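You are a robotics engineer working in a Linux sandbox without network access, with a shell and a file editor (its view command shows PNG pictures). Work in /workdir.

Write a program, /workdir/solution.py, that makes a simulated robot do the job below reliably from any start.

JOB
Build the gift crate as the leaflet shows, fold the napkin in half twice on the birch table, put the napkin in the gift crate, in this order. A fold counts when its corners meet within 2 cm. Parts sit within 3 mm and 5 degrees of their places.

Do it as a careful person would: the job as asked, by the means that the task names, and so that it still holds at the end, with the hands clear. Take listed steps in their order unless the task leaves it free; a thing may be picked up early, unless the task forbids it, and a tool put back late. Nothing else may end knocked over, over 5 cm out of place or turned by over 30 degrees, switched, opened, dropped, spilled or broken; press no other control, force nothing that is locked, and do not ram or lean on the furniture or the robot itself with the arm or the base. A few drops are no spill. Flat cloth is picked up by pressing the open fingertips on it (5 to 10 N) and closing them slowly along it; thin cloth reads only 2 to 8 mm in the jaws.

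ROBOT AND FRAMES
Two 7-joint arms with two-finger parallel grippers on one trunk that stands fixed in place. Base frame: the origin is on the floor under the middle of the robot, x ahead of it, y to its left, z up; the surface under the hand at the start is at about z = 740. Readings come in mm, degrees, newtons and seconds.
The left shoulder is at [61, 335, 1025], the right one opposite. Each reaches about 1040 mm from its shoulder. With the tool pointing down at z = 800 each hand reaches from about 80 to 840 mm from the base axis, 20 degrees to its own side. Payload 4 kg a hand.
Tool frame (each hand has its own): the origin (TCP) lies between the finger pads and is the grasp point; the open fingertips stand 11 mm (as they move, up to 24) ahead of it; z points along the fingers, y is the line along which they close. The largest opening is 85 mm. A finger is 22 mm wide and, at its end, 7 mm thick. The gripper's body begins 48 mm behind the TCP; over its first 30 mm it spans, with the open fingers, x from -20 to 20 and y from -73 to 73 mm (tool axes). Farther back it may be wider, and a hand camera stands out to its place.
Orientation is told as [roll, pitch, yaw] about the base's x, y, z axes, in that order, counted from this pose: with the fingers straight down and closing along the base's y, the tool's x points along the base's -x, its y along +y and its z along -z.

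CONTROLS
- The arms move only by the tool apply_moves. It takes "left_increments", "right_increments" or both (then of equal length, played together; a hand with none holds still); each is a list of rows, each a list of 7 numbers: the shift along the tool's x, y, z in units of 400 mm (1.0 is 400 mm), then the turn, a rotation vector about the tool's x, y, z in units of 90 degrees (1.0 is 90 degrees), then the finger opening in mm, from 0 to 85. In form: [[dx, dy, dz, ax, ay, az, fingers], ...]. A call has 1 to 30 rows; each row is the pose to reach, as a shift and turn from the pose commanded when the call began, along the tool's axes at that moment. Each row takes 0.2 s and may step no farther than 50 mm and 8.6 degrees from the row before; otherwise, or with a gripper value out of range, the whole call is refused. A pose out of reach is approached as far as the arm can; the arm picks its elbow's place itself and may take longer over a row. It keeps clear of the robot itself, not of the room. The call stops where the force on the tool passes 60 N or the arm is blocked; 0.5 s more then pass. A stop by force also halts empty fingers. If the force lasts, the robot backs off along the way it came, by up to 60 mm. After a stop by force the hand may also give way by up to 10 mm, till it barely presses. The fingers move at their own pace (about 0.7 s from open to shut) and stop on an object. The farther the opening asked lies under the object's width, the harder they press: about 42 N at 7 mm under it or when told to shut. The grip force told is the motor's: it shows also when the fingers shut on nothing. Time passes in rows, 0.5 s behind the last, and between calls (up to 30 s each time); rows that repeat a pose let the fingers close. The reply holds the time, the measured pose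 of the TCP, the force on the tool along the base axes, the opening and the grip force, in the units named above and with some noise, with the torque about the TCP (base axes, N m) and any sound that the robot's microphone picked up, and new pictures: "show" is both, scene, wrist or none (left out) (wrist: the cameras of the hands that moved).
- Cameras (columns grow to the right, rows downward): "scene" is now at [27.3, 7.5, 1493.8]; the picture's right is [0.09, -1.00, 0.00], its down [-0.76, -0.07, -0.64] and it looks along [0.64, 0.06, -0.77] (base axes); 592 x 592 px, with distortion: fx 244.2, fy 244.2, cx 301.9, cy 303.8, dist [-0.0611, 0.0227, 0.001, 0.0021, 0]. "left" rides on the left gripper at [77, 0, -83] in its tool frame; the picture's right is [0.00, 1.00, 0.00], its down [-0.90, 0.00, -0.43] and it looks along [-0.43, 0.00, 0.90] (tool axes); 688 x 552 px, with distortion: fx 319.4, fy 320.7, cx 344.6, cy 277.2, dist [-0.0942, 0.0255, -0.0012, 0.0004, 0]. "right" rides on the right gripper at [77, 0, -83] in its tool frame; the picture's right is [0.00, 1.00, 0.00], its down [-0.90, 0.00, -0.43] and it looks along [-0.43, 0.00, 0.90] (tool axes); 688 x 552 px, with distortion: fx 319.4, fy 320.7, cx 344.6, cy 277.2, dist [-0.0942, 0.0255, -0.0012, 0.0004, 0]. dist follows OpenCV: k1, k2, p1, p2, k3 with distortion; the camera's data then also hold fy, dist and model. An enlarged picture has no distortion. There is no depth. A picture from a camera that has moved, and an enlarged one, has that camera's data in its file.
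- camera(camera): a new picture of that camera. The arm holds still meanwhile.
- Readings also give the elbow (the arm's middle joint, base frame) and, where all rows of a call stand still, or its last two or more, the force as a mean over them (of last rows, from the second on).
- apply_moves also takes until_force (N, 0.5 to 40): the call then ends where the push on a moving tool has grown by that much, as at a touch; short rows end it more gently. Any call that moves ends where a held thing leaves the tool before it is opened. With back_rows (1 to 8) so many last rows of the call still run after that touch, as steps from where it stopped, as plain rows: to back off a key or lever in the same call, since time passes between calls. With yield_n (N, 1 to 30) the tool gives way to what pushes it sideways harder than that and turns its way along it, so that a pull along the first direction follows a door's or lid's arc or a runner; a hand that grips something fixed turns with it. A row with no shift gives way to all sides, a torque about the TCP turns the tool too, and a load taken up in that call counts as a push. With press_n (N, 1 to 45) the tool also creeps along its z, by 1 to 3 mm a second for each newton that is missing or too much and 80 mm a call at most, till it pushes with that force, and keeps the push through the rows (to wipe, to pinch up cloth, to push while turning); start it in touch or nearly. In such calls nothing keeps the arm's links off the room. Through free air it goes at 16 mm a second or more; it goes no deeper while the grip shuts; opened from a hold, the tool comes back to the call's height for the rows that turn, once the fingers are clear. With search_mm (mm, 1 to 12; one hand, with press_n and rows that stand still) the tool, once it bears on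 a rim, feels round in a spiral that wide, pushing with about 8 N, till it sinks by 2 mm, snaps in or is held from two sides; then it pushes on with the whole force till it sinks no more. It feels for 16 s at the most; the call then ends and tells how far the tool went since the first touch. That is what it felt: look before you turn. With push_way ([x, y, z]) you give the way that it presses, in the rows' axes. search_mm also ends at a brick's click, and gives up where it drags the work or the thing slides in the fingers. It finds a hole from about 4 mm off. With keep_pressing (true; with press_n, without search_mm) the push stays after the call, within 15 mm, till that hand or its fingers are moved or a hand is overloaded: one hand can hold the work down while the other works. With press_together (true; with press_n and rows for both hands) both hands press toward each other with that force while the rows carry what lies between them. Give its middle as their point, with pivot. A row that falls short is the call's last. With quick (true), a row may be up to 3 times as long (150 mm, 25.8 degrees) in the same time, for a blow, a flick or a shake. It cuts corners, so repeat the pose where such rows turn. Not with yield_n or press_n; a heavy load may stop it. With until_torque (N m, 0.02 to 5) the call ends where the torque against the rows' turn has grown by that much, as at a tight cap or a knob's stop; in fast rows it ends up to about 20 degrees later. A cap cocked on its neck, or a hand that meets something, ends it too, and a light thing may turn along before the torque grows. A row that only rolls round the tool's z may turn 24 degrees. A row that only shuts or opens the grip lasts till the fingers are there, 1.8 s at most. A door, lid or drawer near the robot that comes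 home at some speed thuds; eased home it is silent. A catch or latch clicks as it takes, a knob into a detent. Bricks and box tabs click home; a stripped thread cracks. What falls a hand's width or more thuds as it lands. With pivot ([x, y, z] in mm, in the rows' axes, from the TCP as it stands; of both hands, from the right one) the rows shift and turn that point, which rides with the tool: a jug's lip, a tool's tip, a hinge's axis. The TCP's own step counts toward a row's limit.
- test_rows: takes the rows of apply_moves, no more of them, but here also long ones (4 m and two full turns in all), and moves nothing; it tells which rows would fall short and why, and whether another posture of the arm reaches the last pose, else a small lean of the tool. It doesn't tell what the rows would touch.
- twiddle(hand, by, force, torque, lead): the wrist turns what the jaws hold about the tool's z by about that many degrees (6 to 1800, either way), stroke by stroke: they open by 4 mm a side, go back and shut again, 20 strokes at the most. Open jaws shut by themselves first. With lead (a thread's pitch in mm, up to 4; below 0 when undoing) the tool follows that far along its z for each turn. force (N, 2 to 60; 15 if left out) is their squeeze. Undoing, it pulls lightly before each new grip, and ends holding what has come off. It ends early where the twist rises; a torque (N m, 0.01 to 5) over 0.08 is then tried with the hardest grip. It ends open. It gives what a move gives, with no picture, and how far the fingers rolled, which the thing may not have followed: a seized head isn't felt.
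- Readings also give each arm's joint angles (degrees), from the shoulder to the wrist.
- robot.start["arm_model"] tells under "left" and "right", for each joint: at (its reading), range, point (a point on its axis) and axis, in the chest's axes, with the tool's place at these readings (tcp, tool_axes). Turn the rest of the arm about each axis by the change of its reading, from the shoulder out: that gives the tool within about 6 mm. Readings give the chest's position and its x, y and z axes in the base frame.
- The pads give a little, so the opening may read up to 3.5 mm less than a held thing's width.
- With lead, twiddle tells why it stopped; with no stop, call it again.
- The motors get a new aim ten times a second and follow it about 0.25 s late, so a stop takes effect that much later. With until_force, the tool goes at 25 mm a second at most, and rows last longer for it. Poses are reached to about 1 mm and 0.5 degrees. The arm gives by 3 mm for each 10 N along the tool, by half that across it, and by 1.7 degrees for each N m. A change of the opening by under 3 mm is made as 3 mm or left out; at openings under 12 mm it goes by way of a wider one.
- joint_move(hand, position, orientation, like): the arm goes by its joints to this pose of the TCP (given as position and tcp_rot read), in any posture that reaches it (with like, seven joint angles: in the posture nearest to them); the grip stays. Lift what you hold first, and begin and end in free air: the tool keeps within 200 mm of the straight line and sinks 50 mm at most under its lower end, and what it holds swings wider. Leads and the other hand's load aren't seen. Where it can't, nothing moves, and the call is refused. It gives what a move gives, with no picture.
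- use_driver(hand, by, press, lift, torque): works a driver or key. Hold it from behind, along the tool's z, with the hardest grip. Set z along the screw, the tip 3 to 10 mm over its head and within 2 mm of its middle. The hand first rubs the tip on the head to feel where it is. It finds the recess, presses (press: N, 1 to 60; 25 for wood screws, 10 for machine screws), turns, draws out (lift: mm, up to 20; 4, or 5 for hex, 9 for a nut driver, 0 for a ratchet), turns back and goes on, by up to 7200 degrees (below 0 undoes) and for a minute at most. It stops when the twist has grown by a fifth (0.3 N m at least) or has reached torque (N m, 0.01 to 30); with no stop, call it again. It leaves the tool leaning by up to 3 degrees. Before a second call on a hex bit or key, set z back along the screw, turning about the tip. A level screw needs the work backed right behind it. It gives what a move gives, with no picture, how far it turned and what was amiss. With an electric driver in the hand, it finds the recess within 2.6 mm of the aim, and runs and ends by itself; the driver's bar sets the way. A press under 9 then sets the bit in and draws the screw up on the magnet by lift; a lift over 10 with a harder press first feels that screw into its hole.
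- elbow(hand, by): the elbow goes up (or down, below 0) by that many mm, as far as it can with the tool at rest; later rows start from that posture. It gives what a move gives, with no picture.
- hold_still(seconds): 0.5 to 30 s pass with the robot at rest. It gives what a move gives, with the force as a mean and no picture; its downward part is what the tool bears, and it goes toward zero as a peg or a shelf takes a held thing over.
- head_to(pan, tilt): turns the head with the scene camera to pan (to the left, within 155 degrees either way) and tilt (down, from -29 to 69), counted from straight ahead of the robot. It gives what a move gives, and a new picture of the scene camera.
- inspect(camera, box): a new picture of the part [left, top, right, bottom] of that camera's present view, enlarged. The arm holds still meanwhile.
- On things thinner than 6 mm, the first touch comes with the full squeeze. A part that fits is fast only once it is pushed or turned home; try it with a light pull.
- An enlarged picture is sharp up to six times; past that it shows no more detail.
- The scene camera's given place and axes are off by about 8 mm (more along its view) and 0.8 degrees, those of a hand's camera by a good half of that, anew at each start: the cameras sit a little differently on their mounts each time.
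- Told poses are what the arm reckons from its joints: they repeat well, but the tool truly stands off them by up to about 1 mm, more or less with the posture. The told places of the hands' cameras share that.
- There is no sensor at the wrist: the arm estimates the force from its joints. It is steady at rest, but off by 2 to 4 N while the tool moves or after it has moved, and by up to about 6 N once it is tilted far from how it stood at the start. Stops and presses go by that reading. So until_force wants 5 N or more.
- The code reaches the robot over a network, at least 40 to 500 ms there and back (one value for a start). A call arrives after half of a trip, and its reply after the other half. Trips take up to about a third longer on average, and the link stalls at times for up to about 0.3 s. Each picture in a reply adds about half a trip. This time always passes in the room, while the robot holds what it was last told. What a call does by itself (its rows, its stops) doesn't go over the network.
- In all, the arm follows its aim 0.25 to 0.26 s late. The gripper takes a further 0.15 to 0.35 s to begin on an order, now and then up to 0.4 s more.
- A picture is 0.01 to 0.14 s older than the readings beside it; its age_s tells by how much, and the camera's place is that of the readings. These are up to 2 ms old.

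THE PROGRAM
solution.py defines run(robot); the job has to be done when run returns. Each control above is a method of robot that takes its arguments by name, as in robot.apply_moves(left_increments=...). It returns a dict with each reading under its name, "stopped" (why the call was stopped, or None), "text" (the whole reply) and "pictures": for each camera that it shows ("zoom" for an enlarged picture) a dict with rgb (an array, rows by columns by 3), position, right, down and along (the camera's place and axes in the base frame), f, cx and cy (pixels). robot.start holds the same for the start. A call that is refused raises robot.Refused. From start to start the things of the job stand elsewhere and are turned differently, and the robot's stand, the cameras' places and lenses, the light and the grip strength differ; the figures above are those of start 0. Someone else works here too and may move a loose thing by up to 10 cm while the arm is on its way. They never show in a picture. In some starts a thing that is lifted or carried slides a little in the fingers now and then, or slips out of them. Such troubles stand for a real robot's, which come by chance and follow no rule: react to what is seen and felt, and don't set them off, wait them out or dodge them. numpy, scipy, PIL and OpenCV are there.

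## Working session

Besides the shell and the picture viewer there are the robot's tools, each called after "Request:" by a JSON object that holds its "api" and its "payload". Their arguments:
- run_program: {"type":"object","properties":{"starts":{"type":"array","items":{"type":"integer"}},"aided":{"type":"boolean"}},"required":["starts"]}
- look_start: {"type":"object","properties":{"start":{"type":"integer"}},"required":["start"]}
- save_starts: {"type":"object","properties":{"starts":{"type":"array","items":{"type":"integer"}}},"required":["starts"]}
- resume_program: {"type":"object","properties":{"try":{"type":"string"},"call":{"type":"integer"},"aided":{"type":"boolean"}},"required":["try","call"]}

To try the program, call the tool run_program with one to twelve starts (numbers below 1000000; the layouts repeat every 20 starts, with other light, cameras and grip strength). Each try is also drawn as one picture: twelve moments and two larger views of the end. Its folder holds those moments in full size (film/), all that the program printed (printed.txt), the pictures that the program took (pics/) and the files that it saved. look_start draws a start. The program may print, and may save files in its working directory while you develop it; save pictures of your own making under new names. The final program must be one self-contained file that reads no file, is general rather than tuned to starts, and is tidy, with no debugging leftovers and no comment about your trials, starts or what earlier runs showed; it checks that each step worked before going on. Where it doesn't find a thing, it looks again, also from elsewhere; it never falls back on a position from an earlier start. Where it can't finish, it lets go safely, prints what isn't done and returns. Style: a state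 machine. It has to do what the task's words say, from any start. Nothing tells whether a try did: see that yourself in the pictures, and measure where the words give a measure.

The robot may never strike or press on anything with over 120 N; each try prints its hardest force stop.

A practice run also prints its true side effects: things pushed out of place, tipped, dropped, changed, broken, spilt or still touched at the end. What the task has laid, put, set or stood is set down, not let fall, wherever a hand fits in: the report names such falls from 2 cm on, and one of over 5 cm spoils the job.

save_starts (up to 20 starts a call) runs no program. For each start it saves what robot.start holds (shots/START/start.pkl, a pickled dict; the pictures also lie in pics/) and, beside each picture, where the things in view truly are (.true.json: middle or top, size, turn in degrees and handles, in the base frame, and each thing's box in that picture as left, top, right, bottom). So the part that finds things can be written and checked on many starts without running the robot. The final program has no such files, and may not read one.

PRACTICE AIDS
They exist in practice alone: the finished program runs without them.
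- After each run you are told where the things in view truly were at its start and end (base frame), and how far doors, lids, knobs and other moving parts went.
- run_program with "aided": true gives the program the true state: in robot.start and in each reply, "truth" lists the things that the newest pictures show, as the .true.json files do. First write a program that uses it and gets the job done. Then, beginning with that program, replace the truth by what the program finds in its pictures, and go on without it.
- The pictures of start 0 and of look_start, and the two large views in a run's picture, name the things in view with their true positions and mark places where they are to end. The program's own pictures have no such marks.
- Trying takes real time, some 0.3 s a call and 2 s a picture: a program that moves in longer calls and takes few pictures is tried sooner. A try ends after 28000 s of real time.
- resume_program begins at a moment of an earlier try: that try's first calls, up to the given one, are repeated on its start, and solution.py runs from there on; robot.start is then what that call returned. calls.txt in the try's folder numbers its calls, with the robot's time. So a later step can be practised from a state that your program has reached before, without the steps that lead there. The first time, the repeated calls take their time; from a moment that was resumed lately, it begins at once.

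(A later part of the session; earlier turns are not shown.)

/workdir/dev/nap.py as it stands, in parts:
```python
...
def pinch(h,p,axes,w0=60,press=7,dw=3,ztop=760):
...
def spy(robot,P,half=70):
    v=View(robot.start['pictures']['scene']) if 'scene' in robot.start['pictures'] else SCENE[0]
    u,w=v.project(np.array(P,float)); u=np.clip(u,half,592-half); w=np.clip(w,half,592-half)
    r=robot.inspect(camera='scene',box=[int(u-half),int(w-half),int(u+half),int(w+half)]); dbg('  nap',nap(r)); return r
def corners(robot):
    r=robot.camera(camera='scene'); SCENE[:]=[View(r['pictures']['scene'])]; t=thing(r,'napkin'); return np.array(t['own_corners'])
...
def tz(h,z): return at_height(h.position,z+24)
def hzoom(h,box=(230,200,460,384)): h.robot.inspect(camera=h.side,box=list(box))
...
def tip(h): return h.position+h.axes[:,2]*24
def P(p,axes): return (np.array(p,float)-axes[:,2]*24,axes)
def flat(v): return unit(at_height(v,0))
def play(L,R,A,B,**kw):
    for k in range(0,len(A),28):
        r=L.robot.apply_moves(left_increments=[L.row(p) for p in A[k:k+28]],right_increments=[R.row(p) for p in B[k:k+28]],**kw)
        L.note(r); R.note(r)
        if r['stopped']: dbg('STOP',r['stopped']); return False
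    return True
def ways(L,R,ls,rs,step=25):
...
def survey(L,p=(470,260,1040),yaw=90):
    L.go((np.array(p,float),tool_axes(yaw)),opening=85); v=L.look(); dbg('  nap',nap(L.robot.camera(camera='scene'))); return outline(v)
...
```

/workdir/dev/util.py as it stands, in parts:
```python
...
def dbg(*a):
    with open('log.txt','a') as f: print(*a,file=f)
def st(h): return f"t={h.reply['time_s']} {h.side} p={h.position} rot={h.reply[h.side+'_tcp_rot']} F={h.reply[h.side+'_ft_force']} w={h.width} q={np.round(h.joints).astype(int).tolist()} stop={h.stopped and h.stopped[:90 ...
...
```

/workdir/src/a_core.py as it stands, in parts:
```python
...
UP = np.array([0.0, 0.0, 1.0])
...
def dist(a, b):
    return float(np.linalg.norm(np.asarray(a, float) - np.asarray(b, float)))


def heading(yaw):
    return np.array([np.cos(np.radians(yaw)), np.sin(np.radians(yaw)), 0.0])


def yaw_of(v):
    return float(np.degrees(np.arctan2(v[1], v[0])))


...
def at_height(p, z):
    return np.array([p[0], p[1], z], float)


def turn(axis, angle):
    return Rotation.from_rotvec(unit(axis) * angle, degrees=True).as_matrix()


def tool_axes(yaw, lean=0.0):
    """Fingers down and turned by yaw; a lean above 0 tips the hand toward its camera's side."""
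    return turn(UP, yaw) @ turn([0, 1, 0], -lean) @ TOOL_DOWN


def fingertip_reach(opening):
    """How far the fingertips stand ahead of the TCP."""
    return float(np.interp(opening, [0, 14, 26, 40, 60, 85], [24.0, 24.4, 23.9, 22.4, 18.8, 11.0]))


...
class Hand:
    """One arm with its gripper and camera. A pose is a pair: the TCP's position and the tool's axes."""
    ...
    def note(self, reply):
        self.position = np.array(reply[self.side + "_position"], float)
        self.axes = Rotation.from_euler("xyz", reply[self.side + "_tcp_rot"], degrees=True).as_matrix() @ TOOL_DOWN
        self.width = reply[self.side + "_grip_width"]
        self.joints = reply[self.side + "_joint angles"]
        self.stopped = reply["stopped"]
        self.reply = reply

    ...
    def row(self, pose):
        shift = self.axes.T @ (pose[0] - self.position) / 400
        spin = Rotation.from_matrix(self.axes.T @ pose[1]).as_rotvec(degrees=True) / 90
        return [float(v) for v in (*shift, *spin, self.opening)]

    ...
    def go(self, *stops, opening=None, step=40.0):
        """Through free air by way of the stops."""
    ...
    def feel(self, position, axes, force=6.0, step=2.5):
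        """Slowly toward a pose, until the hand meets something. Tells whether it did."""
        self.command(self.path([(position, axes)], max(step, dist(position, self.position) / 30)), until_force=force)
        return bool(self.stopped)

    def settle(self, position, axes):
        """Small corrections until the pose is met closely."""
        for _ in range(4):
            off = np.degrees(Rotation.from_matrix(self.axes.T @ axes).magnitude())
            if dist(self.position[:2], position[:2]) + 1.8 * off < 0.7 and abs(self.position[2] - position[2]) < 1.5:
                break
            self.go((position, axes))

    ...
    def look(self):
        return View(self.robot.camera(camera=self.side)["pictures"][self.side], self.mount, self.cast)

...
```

View /workdir/v/a.png

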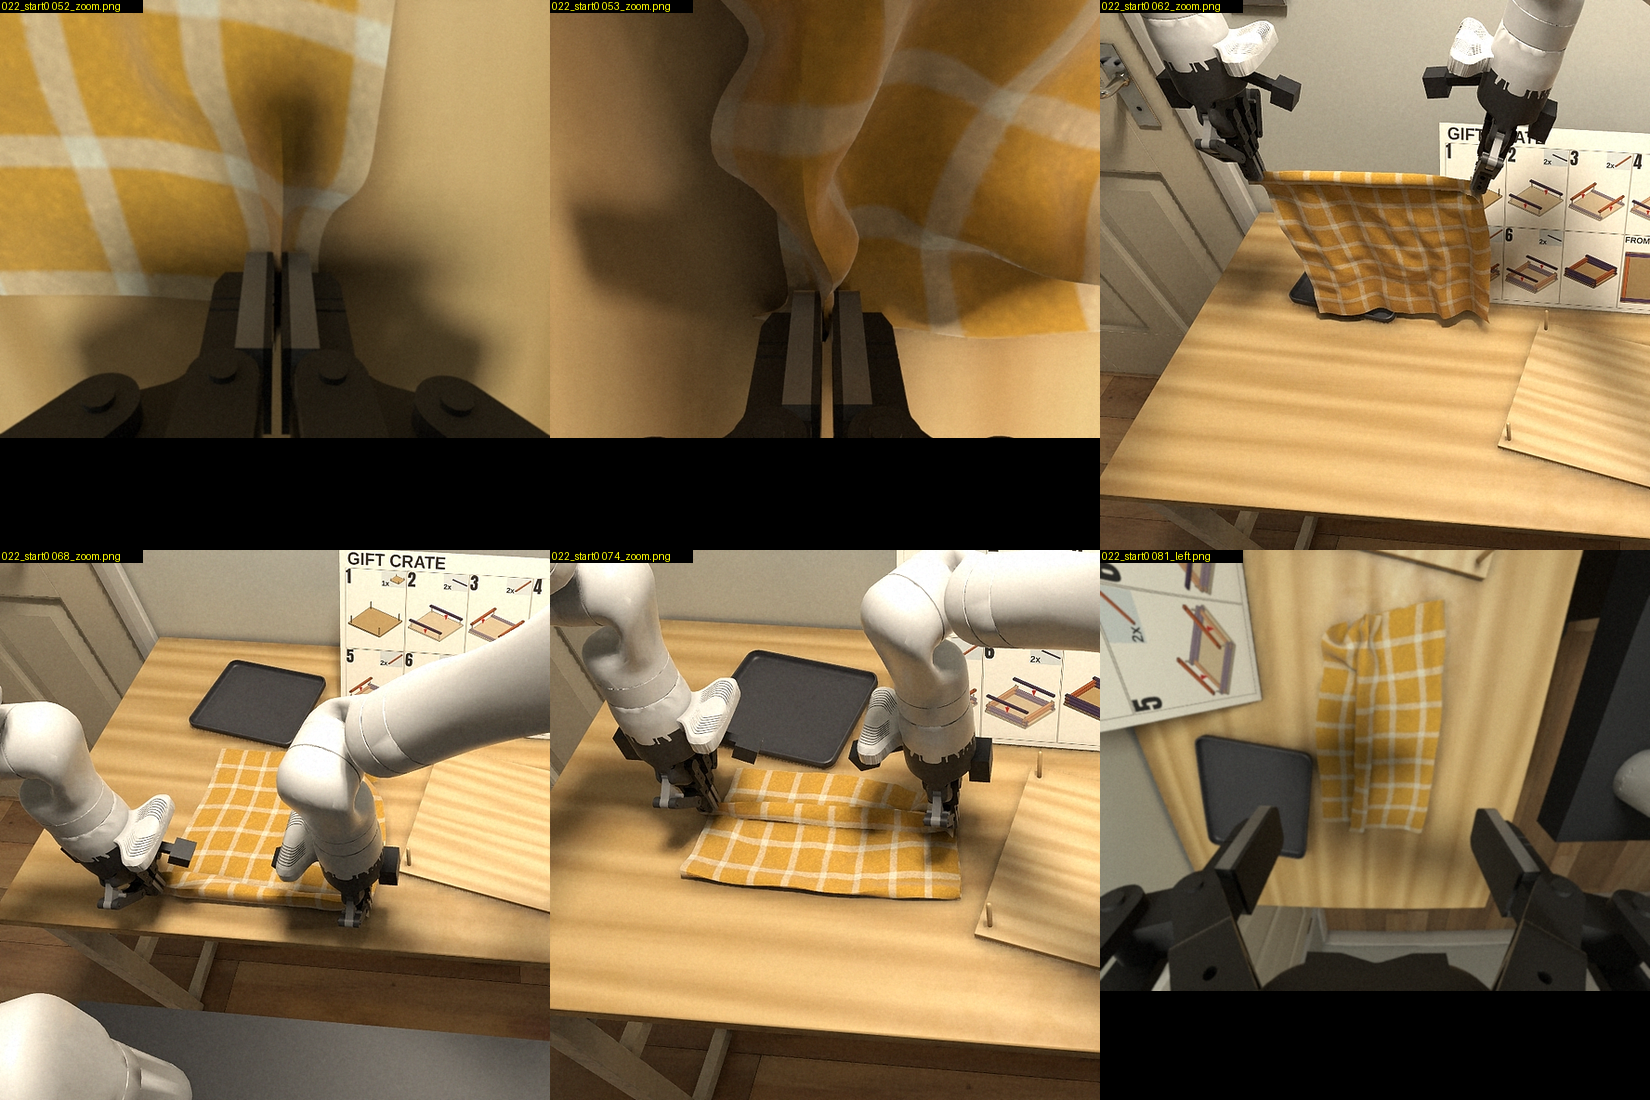

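```bash
cd /workdir; sed -n 40,50p runs/022_start0/calls.txt | tr '\n' ';'; cat > dev/e13.py <<'EOF'
def run(robot):
    L=Hand(robot,'left'); R=Hand(robot,'right'); L.opening=R.opening=0
    yc=280; d=288; yl,yr=90,-90
    def at(x,z,d=d,tilt=0,out=0): 
        return [P([x,yc+d/2,z],turn([0,1,0],tilt)@tool_axes(yl))],[P([x,yc-d/2,z],turn([0,1,0],tilt)@turn([1,0,0],out)@tool_axes(yr))]
    ways(L,R,*at(290,1040),15); robot.hold_still(seconds=1); dbg(st(L));dbg(st(R)); dbg(corners(robot))
    ways(L,R,*at(300,1020),12); ways(L,R,*at(390,985,out=5),12); dbg(corners(robot)); ways(L,R,*at(520,850,out=5),15)
    C=corners(robot); dbg(C); spy(robot,[420,270,760],120); L.look(); R.look()
    xf=(C[2,0]+C[3,0])/2; yc=(C[2,1]+C[3,1])/2; xe=xf+40
    ways(L,R,*at(xe+30,780),15); ways(L,R,*at(xe,750),10)
    dbg(corners(robot),tip(L),tip(R)); spy(robot,[420,270,760],90)
    L.opening=R.opening=60; play(L,R,[L.pose]*3,[R.pose]*3); dbg(corners(robot))
    ways(L,R,*at(xe,900),15); dbg(corners(robot))
    R.go((np.array([400,-100,1000.]),tool_axes(-90)))
    survey(L,(430,230,1000))
EOF
sh dev/mk e13
```

```text
40 95.1 s inspect;41 95.2 s inspect;42 95.3 s camera;43 97.4 s apply_moves;44 99.4 s apply_moves;45 104.7 s apply_moves;46 106.3 s apply_moves;47 107.8 s hold_still;48 107.9 s camera;49 108.0 s inspect;50 109.5 s apply_moves;
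```

Request:
{"api": "resume_program", "payload": {"try": "022_start0", "call": 45, "aided": true}}

```text
start 0: the program ran to its end; ended at 130 s after 23 calls; force stops 0; side effects: none; picture: runs/023_start0/film.png
truly, at the start (base frame, mm): gift crate middle [453.0, -53.0, 770.0], turned -102.0 degrees; purple slat middle [298.0, -368.0, 752.0], turned -90.0 degrees; purple slat middle [334.0, -370.0, 752.0], turned -90.0 degrees; orange slat middle [511.0, -368.0, 752.0], turned -90.0 degrees; orange slat middle [547.0, -370.0, 752.0], turned -90.0 degrees; purple slat middle [369.0, -372.0, 752.0], turned -90.0 degrees; purple slat middle [405.0, -368.0, 752.0], turned -90.0 degrees; orange slat middle [582.0, -372.0, 752.0], turned -90.0 degrees; orange slat middle [780.0, -375.0, 744.0], turned -71.0 degrees; purple slat middle [440.0, -370.0, 752.0], turned -90.0 degrees; purple slat middle [476.0, -372.0, 752.0], turned -90.0 degrees; napkin middle [671.0, 378.0, 759.0], its own corners [[612.0, 483.0, 745.0], [576.0, 305.0, 756.0], [726.0, 270.0, 745.0], [768.0, 447.0, 745.0]], 30% lying open; birch table top [548.0, 50.0, 740.0], turned -90.0 degrees; gift crate top [453.0, -53.0, 751.0], turned -102.0 degrees; crate leaflet middle [725.0, 7.0, 873.0], turned -91.0 degrees; slat board middle [458.0, -370.0, 744.0], turned -90.0 degrees
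truly, at the end (base frame, mm): gift crate middle [453.0, -53.0, 770.0], turned -102.0 degrees; purple slat middle [298.0, -368.0, 752.0], turned -90.0 degrees; purple slat middle [334.0, -370.0, 752.0], turned -90.0 degrees; orange slat middle [511.0, -368.0, 752.0], turned -90.0 degrees; orange slat middle [547.0, -370.0, 752.0], turned -90.0 degrees; purple slat middle [369.0, -372.0, 752.0], turned -90.0 degrees; purple slat middle [405.0, -368.0, 752.0], turned -90.0 degrees; orange slat middle [582.0, -372.0, 752.0], turned -90.0 degrees; orange slat middle [780.0, -375.0, 744.0], turned -71.0 degrees; purple slat middle [440.0, -370.0, 752.0], turned -90.0 degrees; purple slat middle [476.0, -372.0, 752.0], turned -90.0 degrees; napkin middle [401.0, 269.0, 744.0], its own corners [[354.0, 426.0, 743.0], [347.0, 117.0, 745.0], [322.0, 109.0, 741.0], [322.0, 431.0, 743.0]], 52% lying open; birch table top [548.0, 50.0, 740.0], turned -90.0 degrees; gift crate top [453.0, -53.0, 751.0], turned -102.0 degrees; slat board middle [458.0, -370.0, 744.0], turned -90.0 degrees; crate leaflet middle [725.0, 7.0, 873.0], turned -91.0 degrees
```

```bash
cd /workdir; sh dev/see 23 5 3 550 '[mt]'
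```

```text
t=107.9 left p=[ 289.3  424.3 1064.3] rot=[-0.1, -0.1, 90.3] F=[-0.8, 2.1, 1.2] w=2.0 q=[-26, -8, -2, 110, 0, 77, 113] stop=None
t=107.9 right p=[ 291.1  135.  1065.3] rot=[0.1, 0.0, -90.0] F=[-0.8, -1.7, -0.1] w=2.5 q=[48, 32, -30, 63, 15, 88, 16] stop=None
[[ 286.  439. 1030.]
 [ 280.  127. 1026.]
 [ 290.  118.  772.]
 [ 301.  428.  762.]]
[[386. 439. 975.]
 [378. 129. 969.]
 [332. 112. 741.]
 [320. 432. 742.]]
[[516. 440. 840.]
 [510. 131. 835.]
 [332. 112. 741.]
 [321. 432. 743.]]
  nap ([[516, 440, 840], [509, 131, 835], [332, 112, 741], [321, 432, 743]], 863.0, 0.67)
[[358. 427. 745.]
 [354. 114. 742.]
 [322. 108. 741.]
 [322. 431. 743.]] [365.77 414.89 751.3 ] [366.14 126.8  749.9 ]
  nap ([[358, 427, 745], [354, 114, 742], [322, 108, 741], [322, 431, 743]], 765.0, 0.52)
[[354. 426. 743.]
 [347. 117. 745.]
 [322. 109. 741.]
 [322. 431. 743.]]
[[354. 426. 743.]
 [347. 117. 745.]
 [322. 109. 741.]
 [322. 431. 743.]]
  nap ([[354, 426, 743], [347, 117, 745], [322, 109, 741], [322, 431, 743]], 765.0, 0.52)
68 130.0 s camera
```

View /workdir/v/a.png

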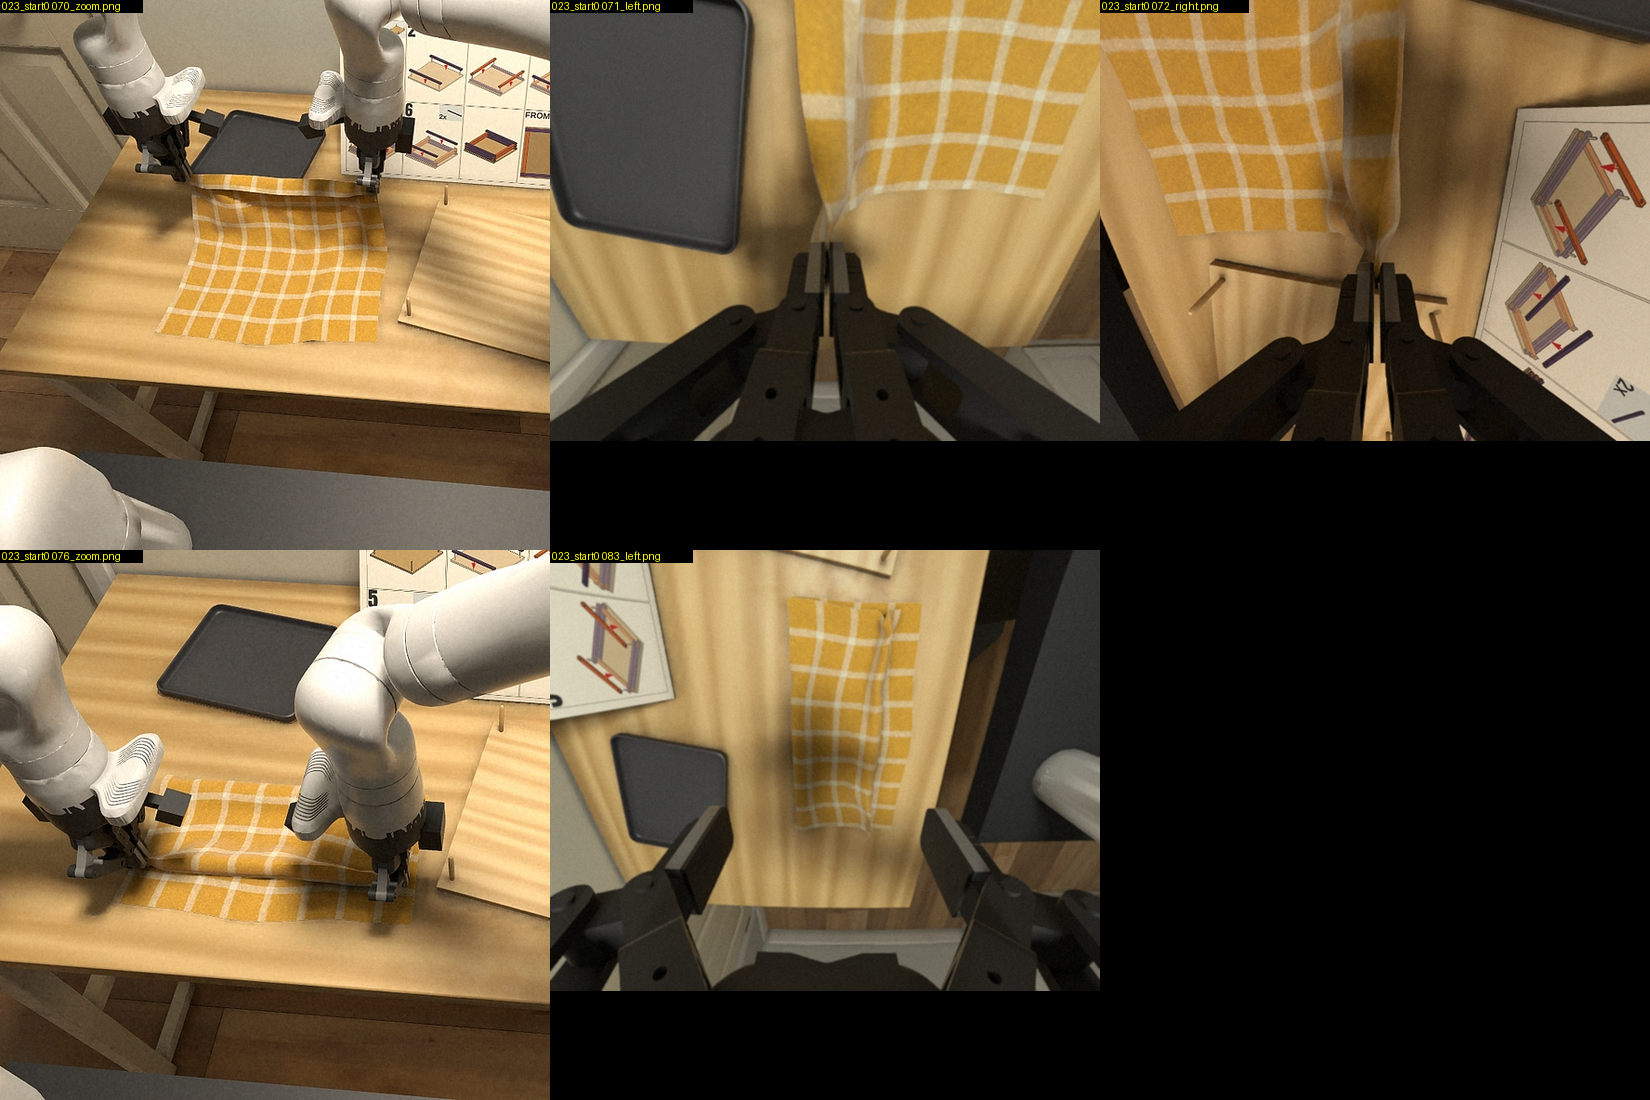

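```bash
cd /workdir; cat >> dev/nap.py <<'EOF'
def spread(h,way,w=48,press=4,dw=4):
    h.feel(tz(h,735),h.axes,5,2.5); p0,ax=h.pose; dbg('touch',tip(h))
    rows=[]
    for x in [0]+list(np.arange(12,w+1,dw))+[w]:
        h.opening=float(x); rows.append(h.row((p0+way*x/2,ax)))
    h.note(h.robot.apply_moves(**{h.side+'_increments':rows},press_n=press)); dbg('spread',st(h))
EOF
cat > dev/e13.py <<'EOF'
def run(robot):
    L=Hand(robot,'left'); R=Hand(robot,'right'); L.opening=R.opening=0
    yc=280; d=238; yl,yr=180,-180
    def at(x,z,d=d,tilt=0,out=0): 
        return [P([x,yc+d/2,z],turn([0,1,0],tilt)@tool_axes(yl))],[P([x,yc-d/2,z],turn([0,1,0],tilt)@turn([1,0,0],out)@tool_axes(yr))]
    ways(L,R,*at(260,1050),15); robot.hold_still(seconds=1); dbg(corners(robot)); spy(robot,[300,270,900],150)
    ways(L,R,*at(270,1020),12); ways(L,R,*at(360,985,out=5),12); dbg(corners(robot)); ways(L,R,*at(500,850,out=5),15)
    C=corners(robot); dbg(C); spy(robot,[420,270,760],120); L.look(); R.look()
    xf=(C[2,0]+C[3,0])/2; yc=(C[2,1]+C[3,1])/2; xe=xf+16
    ways(L,R,*at(xe+20,775),15); ways(L,R,*at(xe,752),10)
    dbg(corners(robot),tip(L),tip(R)); spy(robot,[420,270,760],90)
    spread(L,heading(90)); spread(R,heading(-90)); dbg(corners(robot))
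    ways(L,R,*at(xe,900,d+50),15); dbg(corners(robot))
    R.go((np.array([400,-100,1000.]),tool_axes(-90)))
    survey(L,(430,230,1000))
EOF
sh dev/mk e13
```

```text
(no output)
```

Request:
{"api": "resume_program", "payload": {"try": "021_start0", "call": 45, "aided": true}}

```text
start 0: the program ran to its end; ended at 147 s after 27 calls; force stops 0; side effects: none; picture: runs/024_start0/film.png
truly, at the start (base frame, mm): gift crate middle [453.0, -53.0, 770.0], turned -102.0 degrees; purple slat middle [298.0, -368.0, 752.0], turned -90.0 degrees; purple slat middle [334.0, -370.0, 752.0], turned -90.0 degrees; orange slat middle [511.0, -368.0, 752.0], turned -90.0 degrees; orange slat middle [547.0, -370.0, 752.0], turned -90.0 degrees; purple slat middle [369.0, -372.0, 752.0], turned -90.0 degrees; purple slat middle [405.0, -368.0, 752.0], turned -90.0 degrees; orange slat middle [582.0, -372.0, 752.0], turned -90.0 degrees; orange slat middle [780.0, -375.0, 744.0], turned -71.0 degrees; purple slat middle [440.0, -370.0, 752.0], turned -90.0 degrees; purple slat middle [476.0, -372.0, 752.0], turned -90.0 degrees; napkin middle [671.0, 378.0, 759.0], its own corners [[612.0, 483.0, 745.0], [576.0, 305.0, 756.0], [726.0, 270.0, 745.0], [768.0, 447.0, 745.0]], 30% lying open; birch table top [548.0, 50.0, 740.0], turned -90.0 degrees; gift crate top [453.0, -53.0, 751.0], turned -102.0 degrees; crate leaflet middle [725.0, 7.0, 873.0], turned -91.0 degrees; slat board middle [458.0, -370.0, 744.0], turned -90.0 degrees
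truly, at the end (base frame, mm): gift crate middle [455.0, -65.0, 770.0], turned -99.0 degrees; purple slat middle [298.0, -368.0, 752.0], turned -90.0 degrees; purple slat middle [334.0, -370.0, 752.0], turned -90.0 degrees; orange slat middle [511.0, -368.0, 752.0], turned -90.0 degrees; orange slat middle [547.0, -370.0, 752.0], turned -90.0 degrees; purple slat middle [369.0, -372.0, 752.0], turned -90.0 degrees; purple slat middle [405.0, -368.0, 752.0], turned -90.0 degrees; orange slat middle [582.0, -372.0, 752.0], turned -90.0 degrees; orange slat middle [780.0, -375.0, 744.0], turned -71.0 degrees; purple slat middle [440.0, -370.0, 752.0], turned -90.0 degrees; purple slat middle [476.0, -372.0, 752.0], turned -90.0 degrees; napkin middle [417.0, 255.0, 745.0], its own corners [[344.0, 410.0, 744.0], [344.0, 121.0, 741.0], [352.0, 97.0, 741.0], [338.0, 417.0, 743.0]], 48% lying open; birch table top [548.0, 50.0, 740.0], turned -90.0 degrees; gift crate top [455.0, -65.0, 751.0], turned -99.0 degrees; slat board middle [458.0, -370.0, 744.0], turned -90.0 degrees; crate leaflet middle [725.0, 7.0, 873.0], turned -91.0 degrees
```

```bash
cd /workdir; sh dev/see 24 6 3 550 '[mt]'
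```

```text
[[ 244.  410. 1044.]
 [ 242.  157. 1045.]
 [ 268.  117.  806.]
 [ 285.  414.  777.]]
  nap ([[244, 410, 1044], [242, 157, 1045], [270, 117, 806], [283, 414, 777]], 1069.0, 0.18)
[[344. 410. 980.]
 [342. 158. 980.]
 [372. 103. 745.]
 [328. 415. 742.]]
[[484. 410. 844.]
 [483. 157. 844.]
 [375.  96. 741.]
 [332. 414. 743.]]
  nap ([[484, 410, 844], [482, 157, 844], [375, 96, 741], [332, 414, 743]], 869.0, 0.58)
[[353. 384. 746.]
 [351. 133. 746.]
 [364.  90. 741.]
 [338. 411. 743.]] [369.58 372.83 752.2 ] [368.83 136.57 751.7 ]
  nap ([[353, 384, 746], [351, 133, 747], [364, 90, 741], [338, 411, 743]], 773.0, 0.49)
touch [370.52 373.13 742.1 ]
spread t=133.6 left p=[370.1 397.5 763.1] rot=[0.4, -0.1, -179.7] F=[-0.9, 1.2, 2.1] w=48.4 q=[-10, 34, 4, 131, -9, 16, 21] stop=None
touch [369.23 137.22 742.  ]
spread t=138.4 right p=[368.6 113.7 763.4] rot=[0.4, -0.3, -179.8] F=[-1.5, 1.0, 1.5] w=47.6 q=[52, 50, -4, 85, 5, 45, -58] stop=None
[[346. 410. 744.]
 [350. 118. 741.]
 [351. 100. 741.]
 [338. 417. 743.]]
[[344. 410. 744.]
 [344. 121. 741.]
 [352.  97. 741.]
 [338. 417. 743.]]
  nap ([[344, 410, 744], [344, 121, 741], [352, 97, 741], [338, 417, 743]], 773.0, 0.48)
72 147.4 s camera
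```

View /workdir/v/a.png

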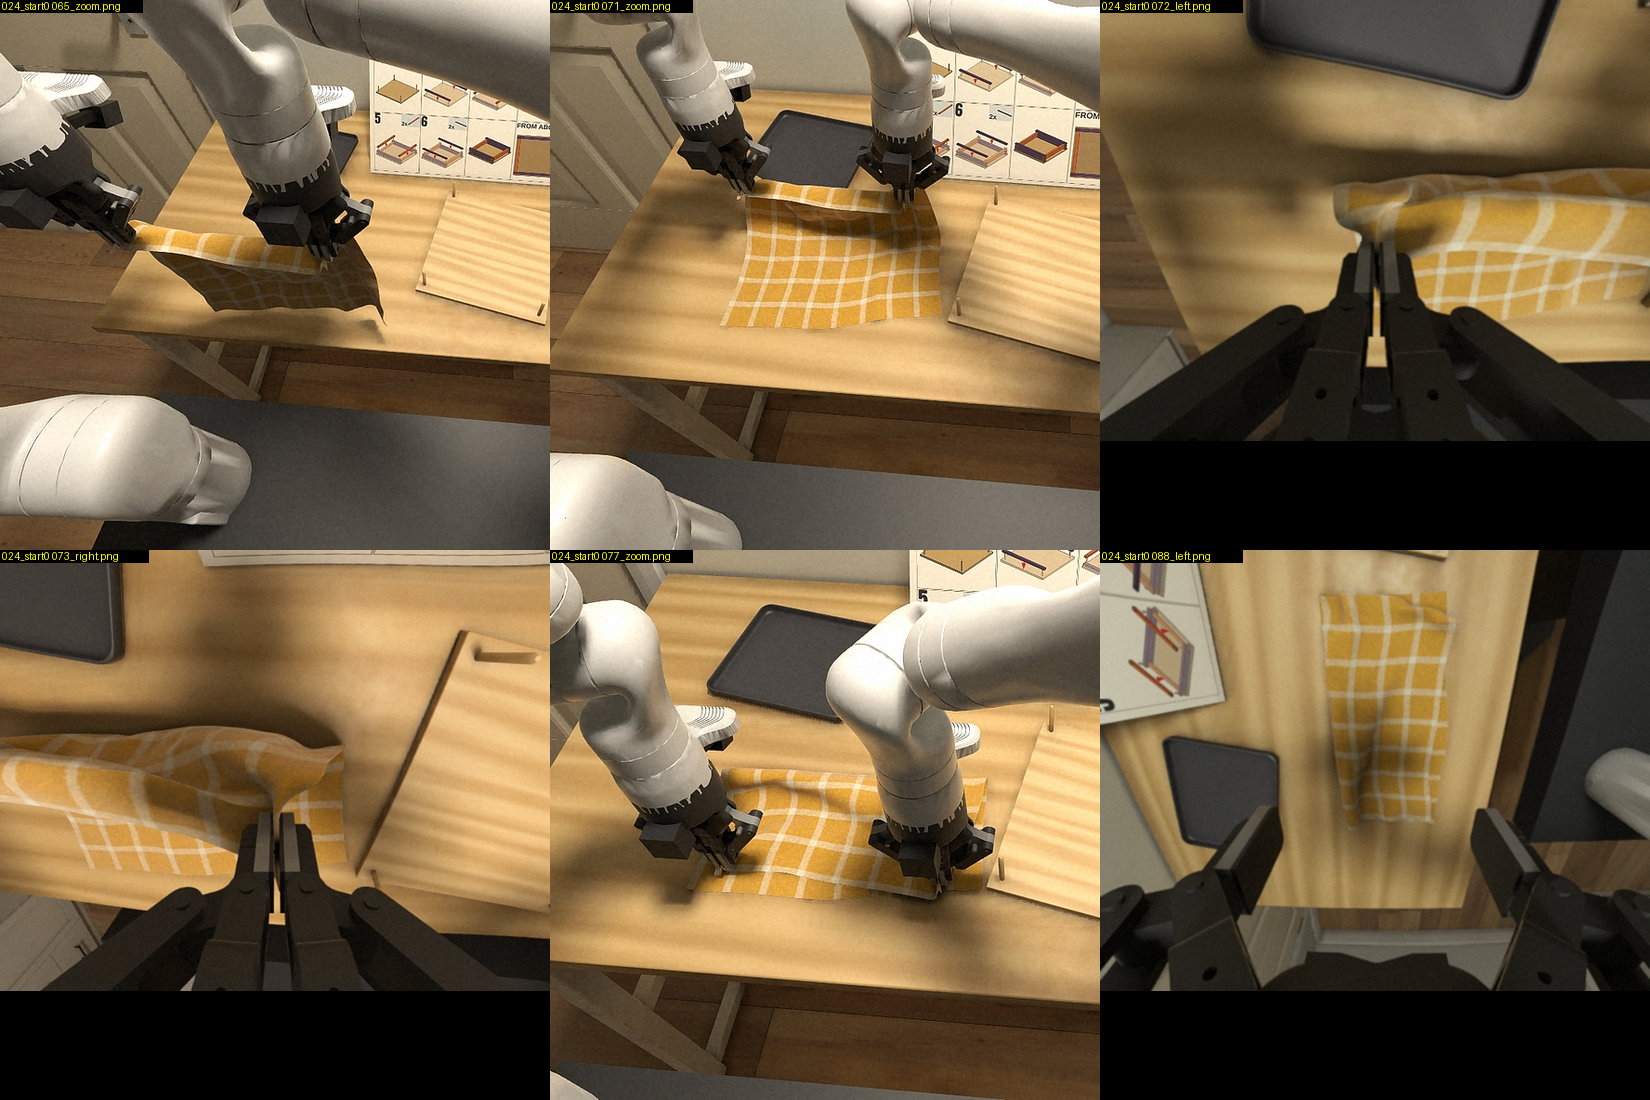

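```bash
cd /workdir; cat > dev/e14.py <<'EOF'
def run(robot):
    L=Hand(robot,'left'); R=Hand(robot,'right')
    C=corners(robot); m=(C[2]+C[3])/2; e=flat(C[3]-C[2]); n=np.cross(e,UP); a=yaw_of(n); W=44
    L.go((np.array([500,450,950.]),tool_axes(180)))
    R.go((np.array([360,200,900.]),tool_axes(0))); dbg(st(R))
    pinch(R,m+n*22,tool_axes(a),W,dw=2,ztop=748); R.go((tz(R,748),R.axes),step=15); hzoom(R,(170,140,520,420)); dbg(st(R))
    pinch(L,m+n*140,tool_axes(a+180,12),W,dw=2,ztop=748); L.go((tz(L,748),L.axes),step=15); hzoom(L,(170,140,520,420)); dbg(st(L))
    dbg(corners(robot)); spy(robot,[420,270,760],110)
    l,r=tip(L),tip(R); al,ar=L.axes,R.axes
    def at(dy,z): return [P(at_height(l+e*dy,z),al)],[P(at_height(r+e*dy,z),ar)]
    ways(L,R,*at(0,820),12); dbg(corners(robot)); ways(L,R,*at(0,910),12); robot.hold_still(seconds=1); dbg(corners(robot),L.width,R.width); spy(robot,[420,270,850],110)
    ways(L,R,*at(60,895),12); ways(L,R,*at(0,865),12); ways(L,R,*at(-105,760),12); ways(L,R,*at(-120,748),12); dbg(corners(robot)); spy(robot,[420,270,760],110)
    L.opening=R.opening=40; play(L,R,[L.pose]*3,[R.pose]*3); ways(L,R,*at(-120,880),15); dbg(corners(robot))
    R.go((np.array([400,-100,1000.]),tool_axes(-90)))
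    survey(L,(430,230,950))
EOF
sh dev/mk e14
```

```text
(no output)
```

Request:
{"api": "resume_program", "payload": {"try": "024_start0", "call": 70, "aided": true}}

```text
start 0: the program ran to its end; ended at 213 s after 36 calls; force stops 0; side effects: none; picture: runs/025_start0/film.png
truly, at the start (base frame, mm): gift crate middle [453.0, -53.0, 770.0], turned -102.0 degrees; purple slat middle [298.0, -368.0, 752.0], turned -90.0 degrees; purple slat middle [334.0, -370.0, 752.0], turned -90.0 degrees; orange slat middle [511.0, -368.0, 752.0], turned -90.0 degrees; orange slat middle [547.0, -370.0, 752.0], turned -90.0 degrees; purple slat middle [369.0, -372.0, 752.0], turned -90.0 degrees; purple slat middle [405.0, -368.0, 752.0], turned -90.0 degrees; orange slat middle [582.0, -372.0, 752.0], turned -90.0 degrees; orange slat middle [780.0, -375.0, 744.0], turned -71.0 degrees; purple slat middle [440.0, -370.0, 752.0], turned -90.0 degrees; purple slat middle [476.0, -372.0, 752.0], turned -90.0 degrees; napkin middle [671.0, 378.0, 759.0], its own corners [[612.0, 483.0, 745.0], [576.0, 305.0, 756.0], [726.0, 270.0, 745.0], [768.0, 447.0, 745.0]], 30% lying open; birch table top [548.0, 50.0, 740.0], turned -90.0 degrees; gift crate top [453.0, -53.0, 751.0], turned -102.0 degrees; crate leaflet middle [725.0, 7.0, 873.0], turned -91.0 degrees; slat board middle [458.0, -370.0, 744.0], turned -90.0 degrees
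truly, at the end (base frame, mm): gift crate middle [455.0, -65.0, 770.0], turned -99.0 degrees; purple slat middle [298.0, -368.0, 752.0], turned -90.0 degrees; purple slat middle [334.0, -370.0, 752.0], turned -90.0 degrees; orange slat middle [511.0, -368.0, 752.0], turned -90.0 degrees; orange slat middle [547.0, -370.0, 752.0], turned -90.0 degrees; purple slat middle [369.0, -372.0, 752.0], turned -90.0 degrees; purple slat middle [405.0, -368.0, 752.0], turned -90.0 degrees; orange slat middle [582.0, -372.0, 752.0], turned -90.0 degrees; orange slat middle [780.0, -375.0, 744.0], turned -71.0 degrees; purple slat middle [440.0, -370.0, 752.0], turned -90.0 degrees; purple slat middle [476.0, -372.0, 752.0], turned -90.0 degrees; napkin middle [420.0, 199.0, 749.0], its own corners [[330.0, 266.0, 743.0], [355.0, 247.0, 746.0], [352.0, 279.0, 741.0], [347.0, 282.0, 742.0]], 25% lying open; birch table top [548.0, 50.0, 740.0], turned -90.0 degrees; gift crate top [455.0, -65.0, 751.0], turned -99.0 degrees; napkin tray middle [671.0, 376.0, 748.0], turned -101.0 degrees; slat board middle [458.0, -370.0, 744.0], turned -90.0 degrees
```

```bash
cd /workdir; sh dev/see 25 6 3 550 '[mt]'
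```

```text
t=153.4 right p=[359.7 200.3 898.6] rot=[-0.3, 0.3, 0.1] F=[-1.1, -2.4, 1.7] w=47.9 q=[44, 54, -41, 59, 33, 78, 101] stop=None
pinch right touch tip z 742.3 end tip z 741.8 w 3.1 dt 12.1
t=171.1 right p=[367.1 257.6 766.2] rot=[-0.1, 0.1, 2.5] F=[-1.8, 0.6, -0.8] w=3.1 q=[50, 69, -37, 50, 37, 70, 103] stop=None
pinch left touch tip z 743.0 end tip z 742.0 w 3.1 dt 10.4
t=187.2 left p=[489.6 264.  769.4] rot=[-0.1, -11.7, -177.7] F=[-1.5, -0.1, 1.1] w=3.1 q=[11, 46, 6, 96, -8, 50, -3] stop=None
[[332. 386. 744.]
 [343. 132. 741.]
 [355. 110. 741.]
 [344. 402. 743.]]
  nap ([[332, 386, 744], [343, 132, 741], [355, 110, 741], [344, 402, 743]], 766.0, 0.44)
[[330. 340. 744.]
 [341. 175. 741.]
 [350. 153. 741.]
 [340. 357. 743.]]
[[335. 267. 779.]
 [348. 251. 782.]
 [354. 249. 760.]
 [349. 255. 762.]] 3.1 3.1
  nap ([[335, 267, 779], [348, 251, 782], [354, 249, 760], [349, 255, 762]], 929.0, 0.08)
[[331. 265. 742.]
 [355. 246. 746.]
 [353. 279. 741.]
 [348. 281. 742.]]
  nap ([[331, 265, 742], [355, 246, 746], [353, 279, 741], [348, 281, 742]], 769.0, 0.24)
[[330. 266. 743.]
 [355. 247. 746.]
 [352. 279. 741.]
 [347. 282. 742.]]
  nap ([[330, 266, 743], [355, 247, 746], [352, 279, 741], [347, 282, 742]], 766.0, 0.25)
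106 213.1 s camera
```

View /workdir/v/a.png

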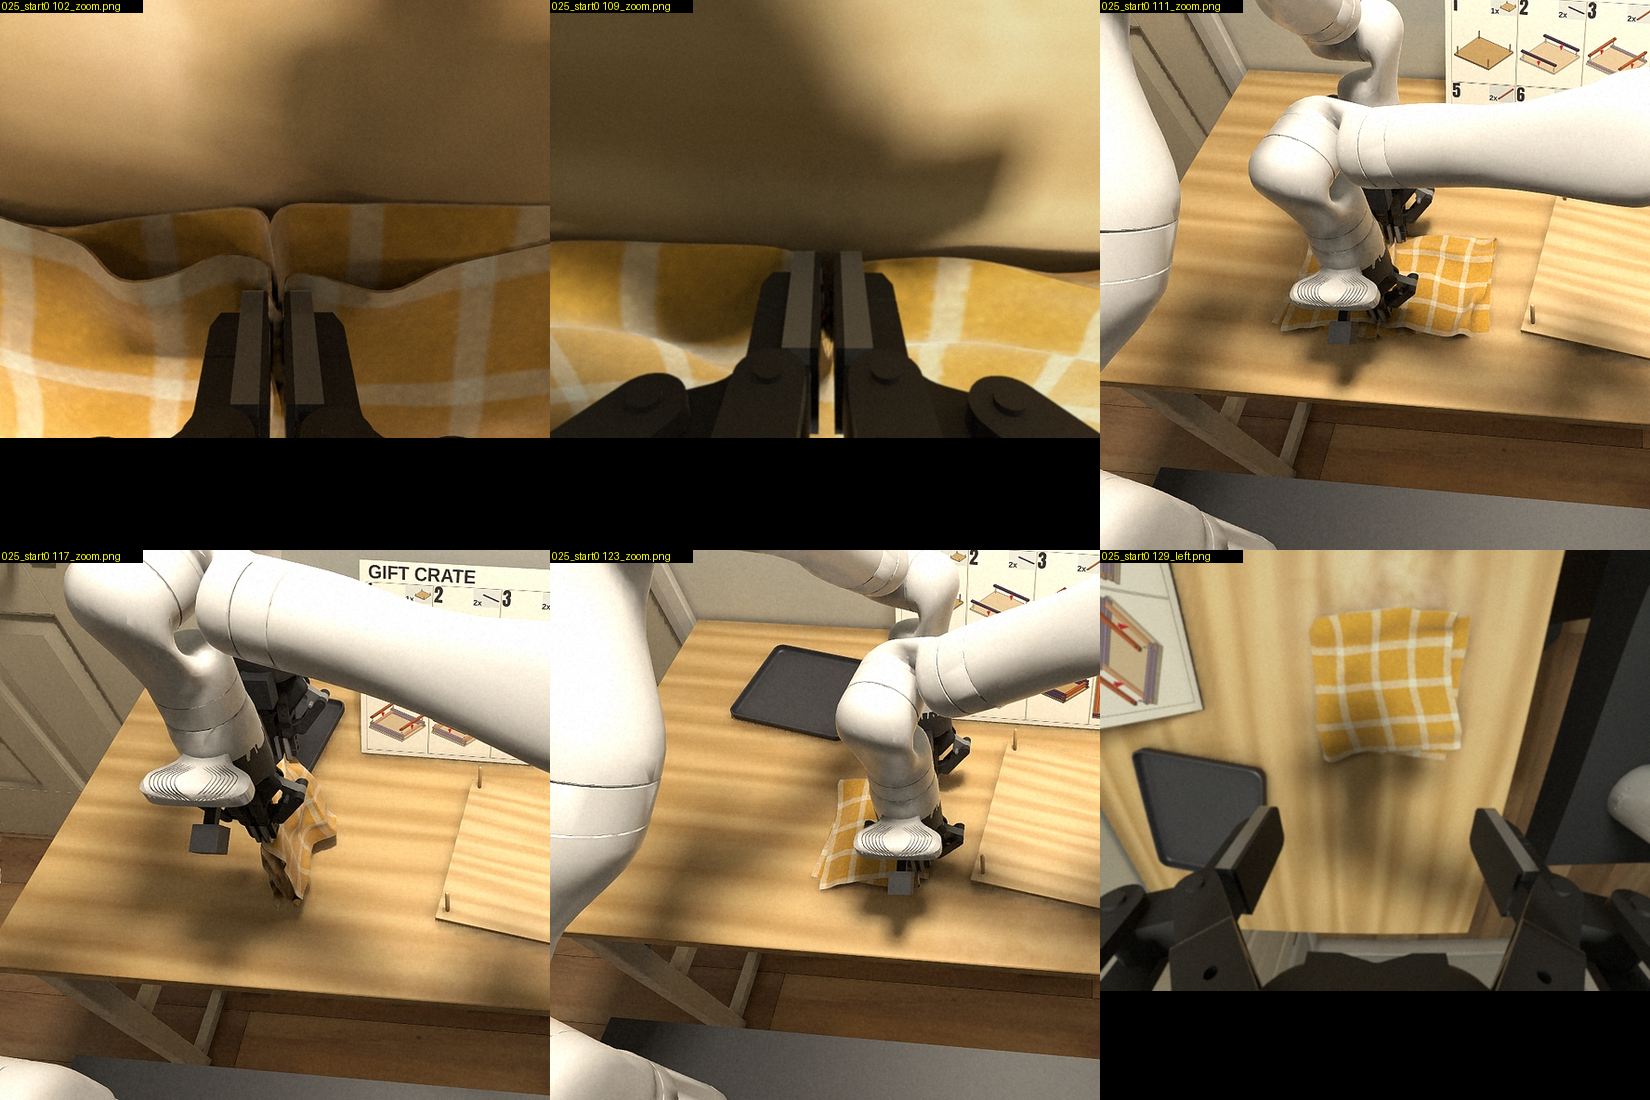

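```bash
cd /workdir; cat >> dev/nap.py <<'EOF'
def pinch2(L,R,pl,al,pr,ar,w0=44,press=7,dw=3,ztop=748):
    def T(p,ax,z): return (at_height(p,z)-ax[:,2]*fingertip_reach(w0),ax)
    L.go(T(pl,al,ztop+70),opening=w0); R.go(T(pr,ar,ztop+70),opening=w0)
    for h,p,ax in ((L,pl,al),(R,pr,ar)):
        h.go(T(p,ax,ztop+4),step=20); h.settle(*T(p,ax,ztop+4)); h.feel(*T(p,ax,735),5,2.5)
    ws=[w0,w0]+list(np.arange(w0-dw,11,-dw))+[0,0,0]; t0=L.reply['time_s']
    rows=[[0,0,0,0,0,0,float(w)] for w in ws]
    r=L.robot.apply_moves(left_increments=rows,right_increments=rows,press_n=press); L.note(r); R.note(r); L.opening=R.opening=0
    dbg('pinch2',tip(L),tip(R),L.width,R.width,round(r['time_s']-t0,1),r['left_ft_force'],r['right_ft_force'],r['stopped'])
def spreadof(C): return max(dist(a,b) for a in C for b in C)
EOF
cat > dev/e15.py <<'EOF'
def run(robot):
    L=Hand(robot,'left'); R=Hand(robot,'right'); L.opening=R.opening=0
    yc=300; d=288; yl,yr=90,-90
    def at(x,z,d=d,tilt=0,out=0): 
        return [P([x,yc+d/2,z],turn([0,1,0],tilt)@tool_axes(yl))],[P([x,yc-d/2,z],turn([0,1,0],tilt)@turn([1,0,0],out)@tool_axes(yr))]
    ways(L,R,*at(250,1040),15); ways(L,R,*at(260,1020),12); ways(L,R,*at(350,985,out=5),12); ways(L,R,*at(550,780,out=5),15); ways(L,R,*at(580,765,out=5),15)
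    L.opening=R.opening=50; play(L,R,[L.pose]*3,[R.pose]*3); ways(L,R,*at(560,900),15)
    R.go((np.array([400,-100,1000.]),tool_axes(-90))); survey(L,(430,260,1020))
    C=corners(robot); e=flat(C[3]-C[2]); n=np.cross(e,UP); a=yaw_of(n); dbg(C,dist(C[2],C[3]))
    pinch2(L,R,C[3]+n*160-e*16,tool_axes(a+90),C[2]+n*160+e*16,tool_axes(a-90))
    dbg(corners(robot)); d=dist(tip(L),tip(R)); x=tip(L)[0]
    ways(L,R,*at(x,820,d),12); ways(L,R,*at(x,910,d),12); ways(L,R,*at(300,900,d),12); dbg(corners(robot)); spy(robot,[330,270,850],130)
    ways(L,R,*at(305,885,d),12); ways(L,R,*at(365,858,d),12); ways(L,R,*at(470,760,d),12); ways(L,R,*at(490,748,d),12); dbg(corners(robot))
    L.opening=R.opening=40; play(L,R,[L.pose]*3,[R.pose]*3); ways(L,R,*at(490,880,d),15); dbg(corners(robot))
    R.go((np.array([400,-100,1000.]),tool_axes(-90))); survey(L,(430,260,1000))
    C=corners(robot); m=C.mean(0); e=flat(C[3]-C[2]); n=np.cross(e,UP); a=yaw_of(n)
    L.go((np.array([500,450,950.]),tool_axes(180))); R.go((np.array([360,200,900.]),tool_axes(0)))
    pinch2(L,R,m+n*138,tool_axes(a+180,10),m+n*18,tool_axes(a))
    dbg(corners(robot)); l,r=tip(L),tip(R); al,ar=L.axes,R.axes
    def at(dy,z): return [P(at_height(l+e*dy,z),al)],[P(at_height(r+e*dy,z),ar)]
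    ways(L,R,*at(0,820),12); ways(L,R,*at(0,910),12); dbg(corners(robot),L.width,R.width)
    ways(L,R,*at(40,895),12); ways(L,R,*at(-20,865),12); ways(L,R,*at(-115,762),12); ways(L,R,*at(-130,750),12); dbg(corners(robot))
    L.opening=R.opening=40; play(L,R,[L.pose]*3,[R.pose]*3); ways(L,R,*at(-130,880),15); C=corners(robot); dbg(C,spreadof(C))
    R.go((np.array([400,-100,1000.]),tool_axes(-90)))
    survey(L,(430,230,950))
EOF
sh dev/mk e15
```

```text
(no output)
```

Request:
{"api": "resume_program", "payload": {"try": "022_start0", "call": 45, "aided": true}}

```text
start 0: the program ran to its end; ended at 230 s after 79 calls; force stops 0; side effects: none; picture: runs/026_start0/film.png
truly, at the start (base frame, mm): gift crate middle [453.0, -53.0, 770.0], turned -102.0 degrees; purple slat middle [298.0, -368.0, 752.0], turned -90.0 degrees; purple slat middle [334.0, -370.0, 752.0], turned -90.0 degrees; orange slat middle [511.0, -368.0, 752.0], turned -90.0 degrees; orange slat middle [547.0, -370.0, 752.0], turned -90.0 degrees; purple slat middle [369.0, -372.0, 752.0], turned -90.0 degrees; purple slat middle [405.0, -368.0, 752.0], turned -90.0 degrees; orange slat middle [582.0, -372.0, 752.0], turned -90.0 degrees; orange slat middle [780.0, -375.0, 744.0], turned -71.0 degrees; purple slat middle [440.0, -370.0, 752.0], turned -90.0 degrees; purple slat middle [476.0, -372.0, 752.0], turned -90.0 degrees; napkin middle [671.0, 378.0, 759.0], its own corners [[612.0, 483.0, 745.0], [576.0, 305.0, 756.0], [726.0, 270.0, 745.0], [768.0, 447.0, 745.0]], 30% lying open; birch table top [548.0, 50.0, 740.0], turned -90.0 degrees; gift crate top [453.0, -53.0, 751.0], turned -102.0 degrees; crate leaflet middle [725.0, 7.0, 873.0], turned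 -91.0 degrees; slat board middle [458.0, -370.0, 744.0], turned -90.0 degrees
truly, at the end (base frame, mm): gift crate middle [453.0, -53.0, 770.0], turned -102.0 degrees; purple slat middle [298.0, -368.0, 752.0], turned -90.0 degrees; purple slat middle [334.0, -370.0, 752.0], turned -90.0 degrees; orange slat middle [511.0, -368.0, 752.0], turned -90.0 degrees; orange slat middle [547.0, -370.0, 752.0], turned -90.0 degrees; purple slat middle [369.0, -372.0, 752.0], turned -90.0 degrees; purple slat middle [405.0, -368.0, 752.0], turned -90.0 degrees; orange slat middle [582.0, -372.0, 752.0], turned -90.0 degrees; orange slat middle [780.0, -375.0, 744.0], turned -71.0 degrees; purple slat middle [440.0, -370.0, 752.0], turned -90.0 degrees; purple slat middle [476.0, -372.0, 752.0], turned -90.0 degrees; napkin middle [420.0, 220.0, 749.0], its own corners [[346.0, 307.0, 741.0], [364.0, 287.0, 740.0], [348.0, 281.0, 741.0], [337.0, 307.0, 741.0]], 27% lying open; birch table top [548.0, 50.0, 740.0], turned -90.0 degrees; gift crate top [453.0, -53.0, 751.0], turned -102.0 degrees; napkin tray middle [671.0, 376.0, 748.0], turned -101.0 degrees; slat board middle [458.0, -370.0, 744.0], turned -90.0 degrees
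```

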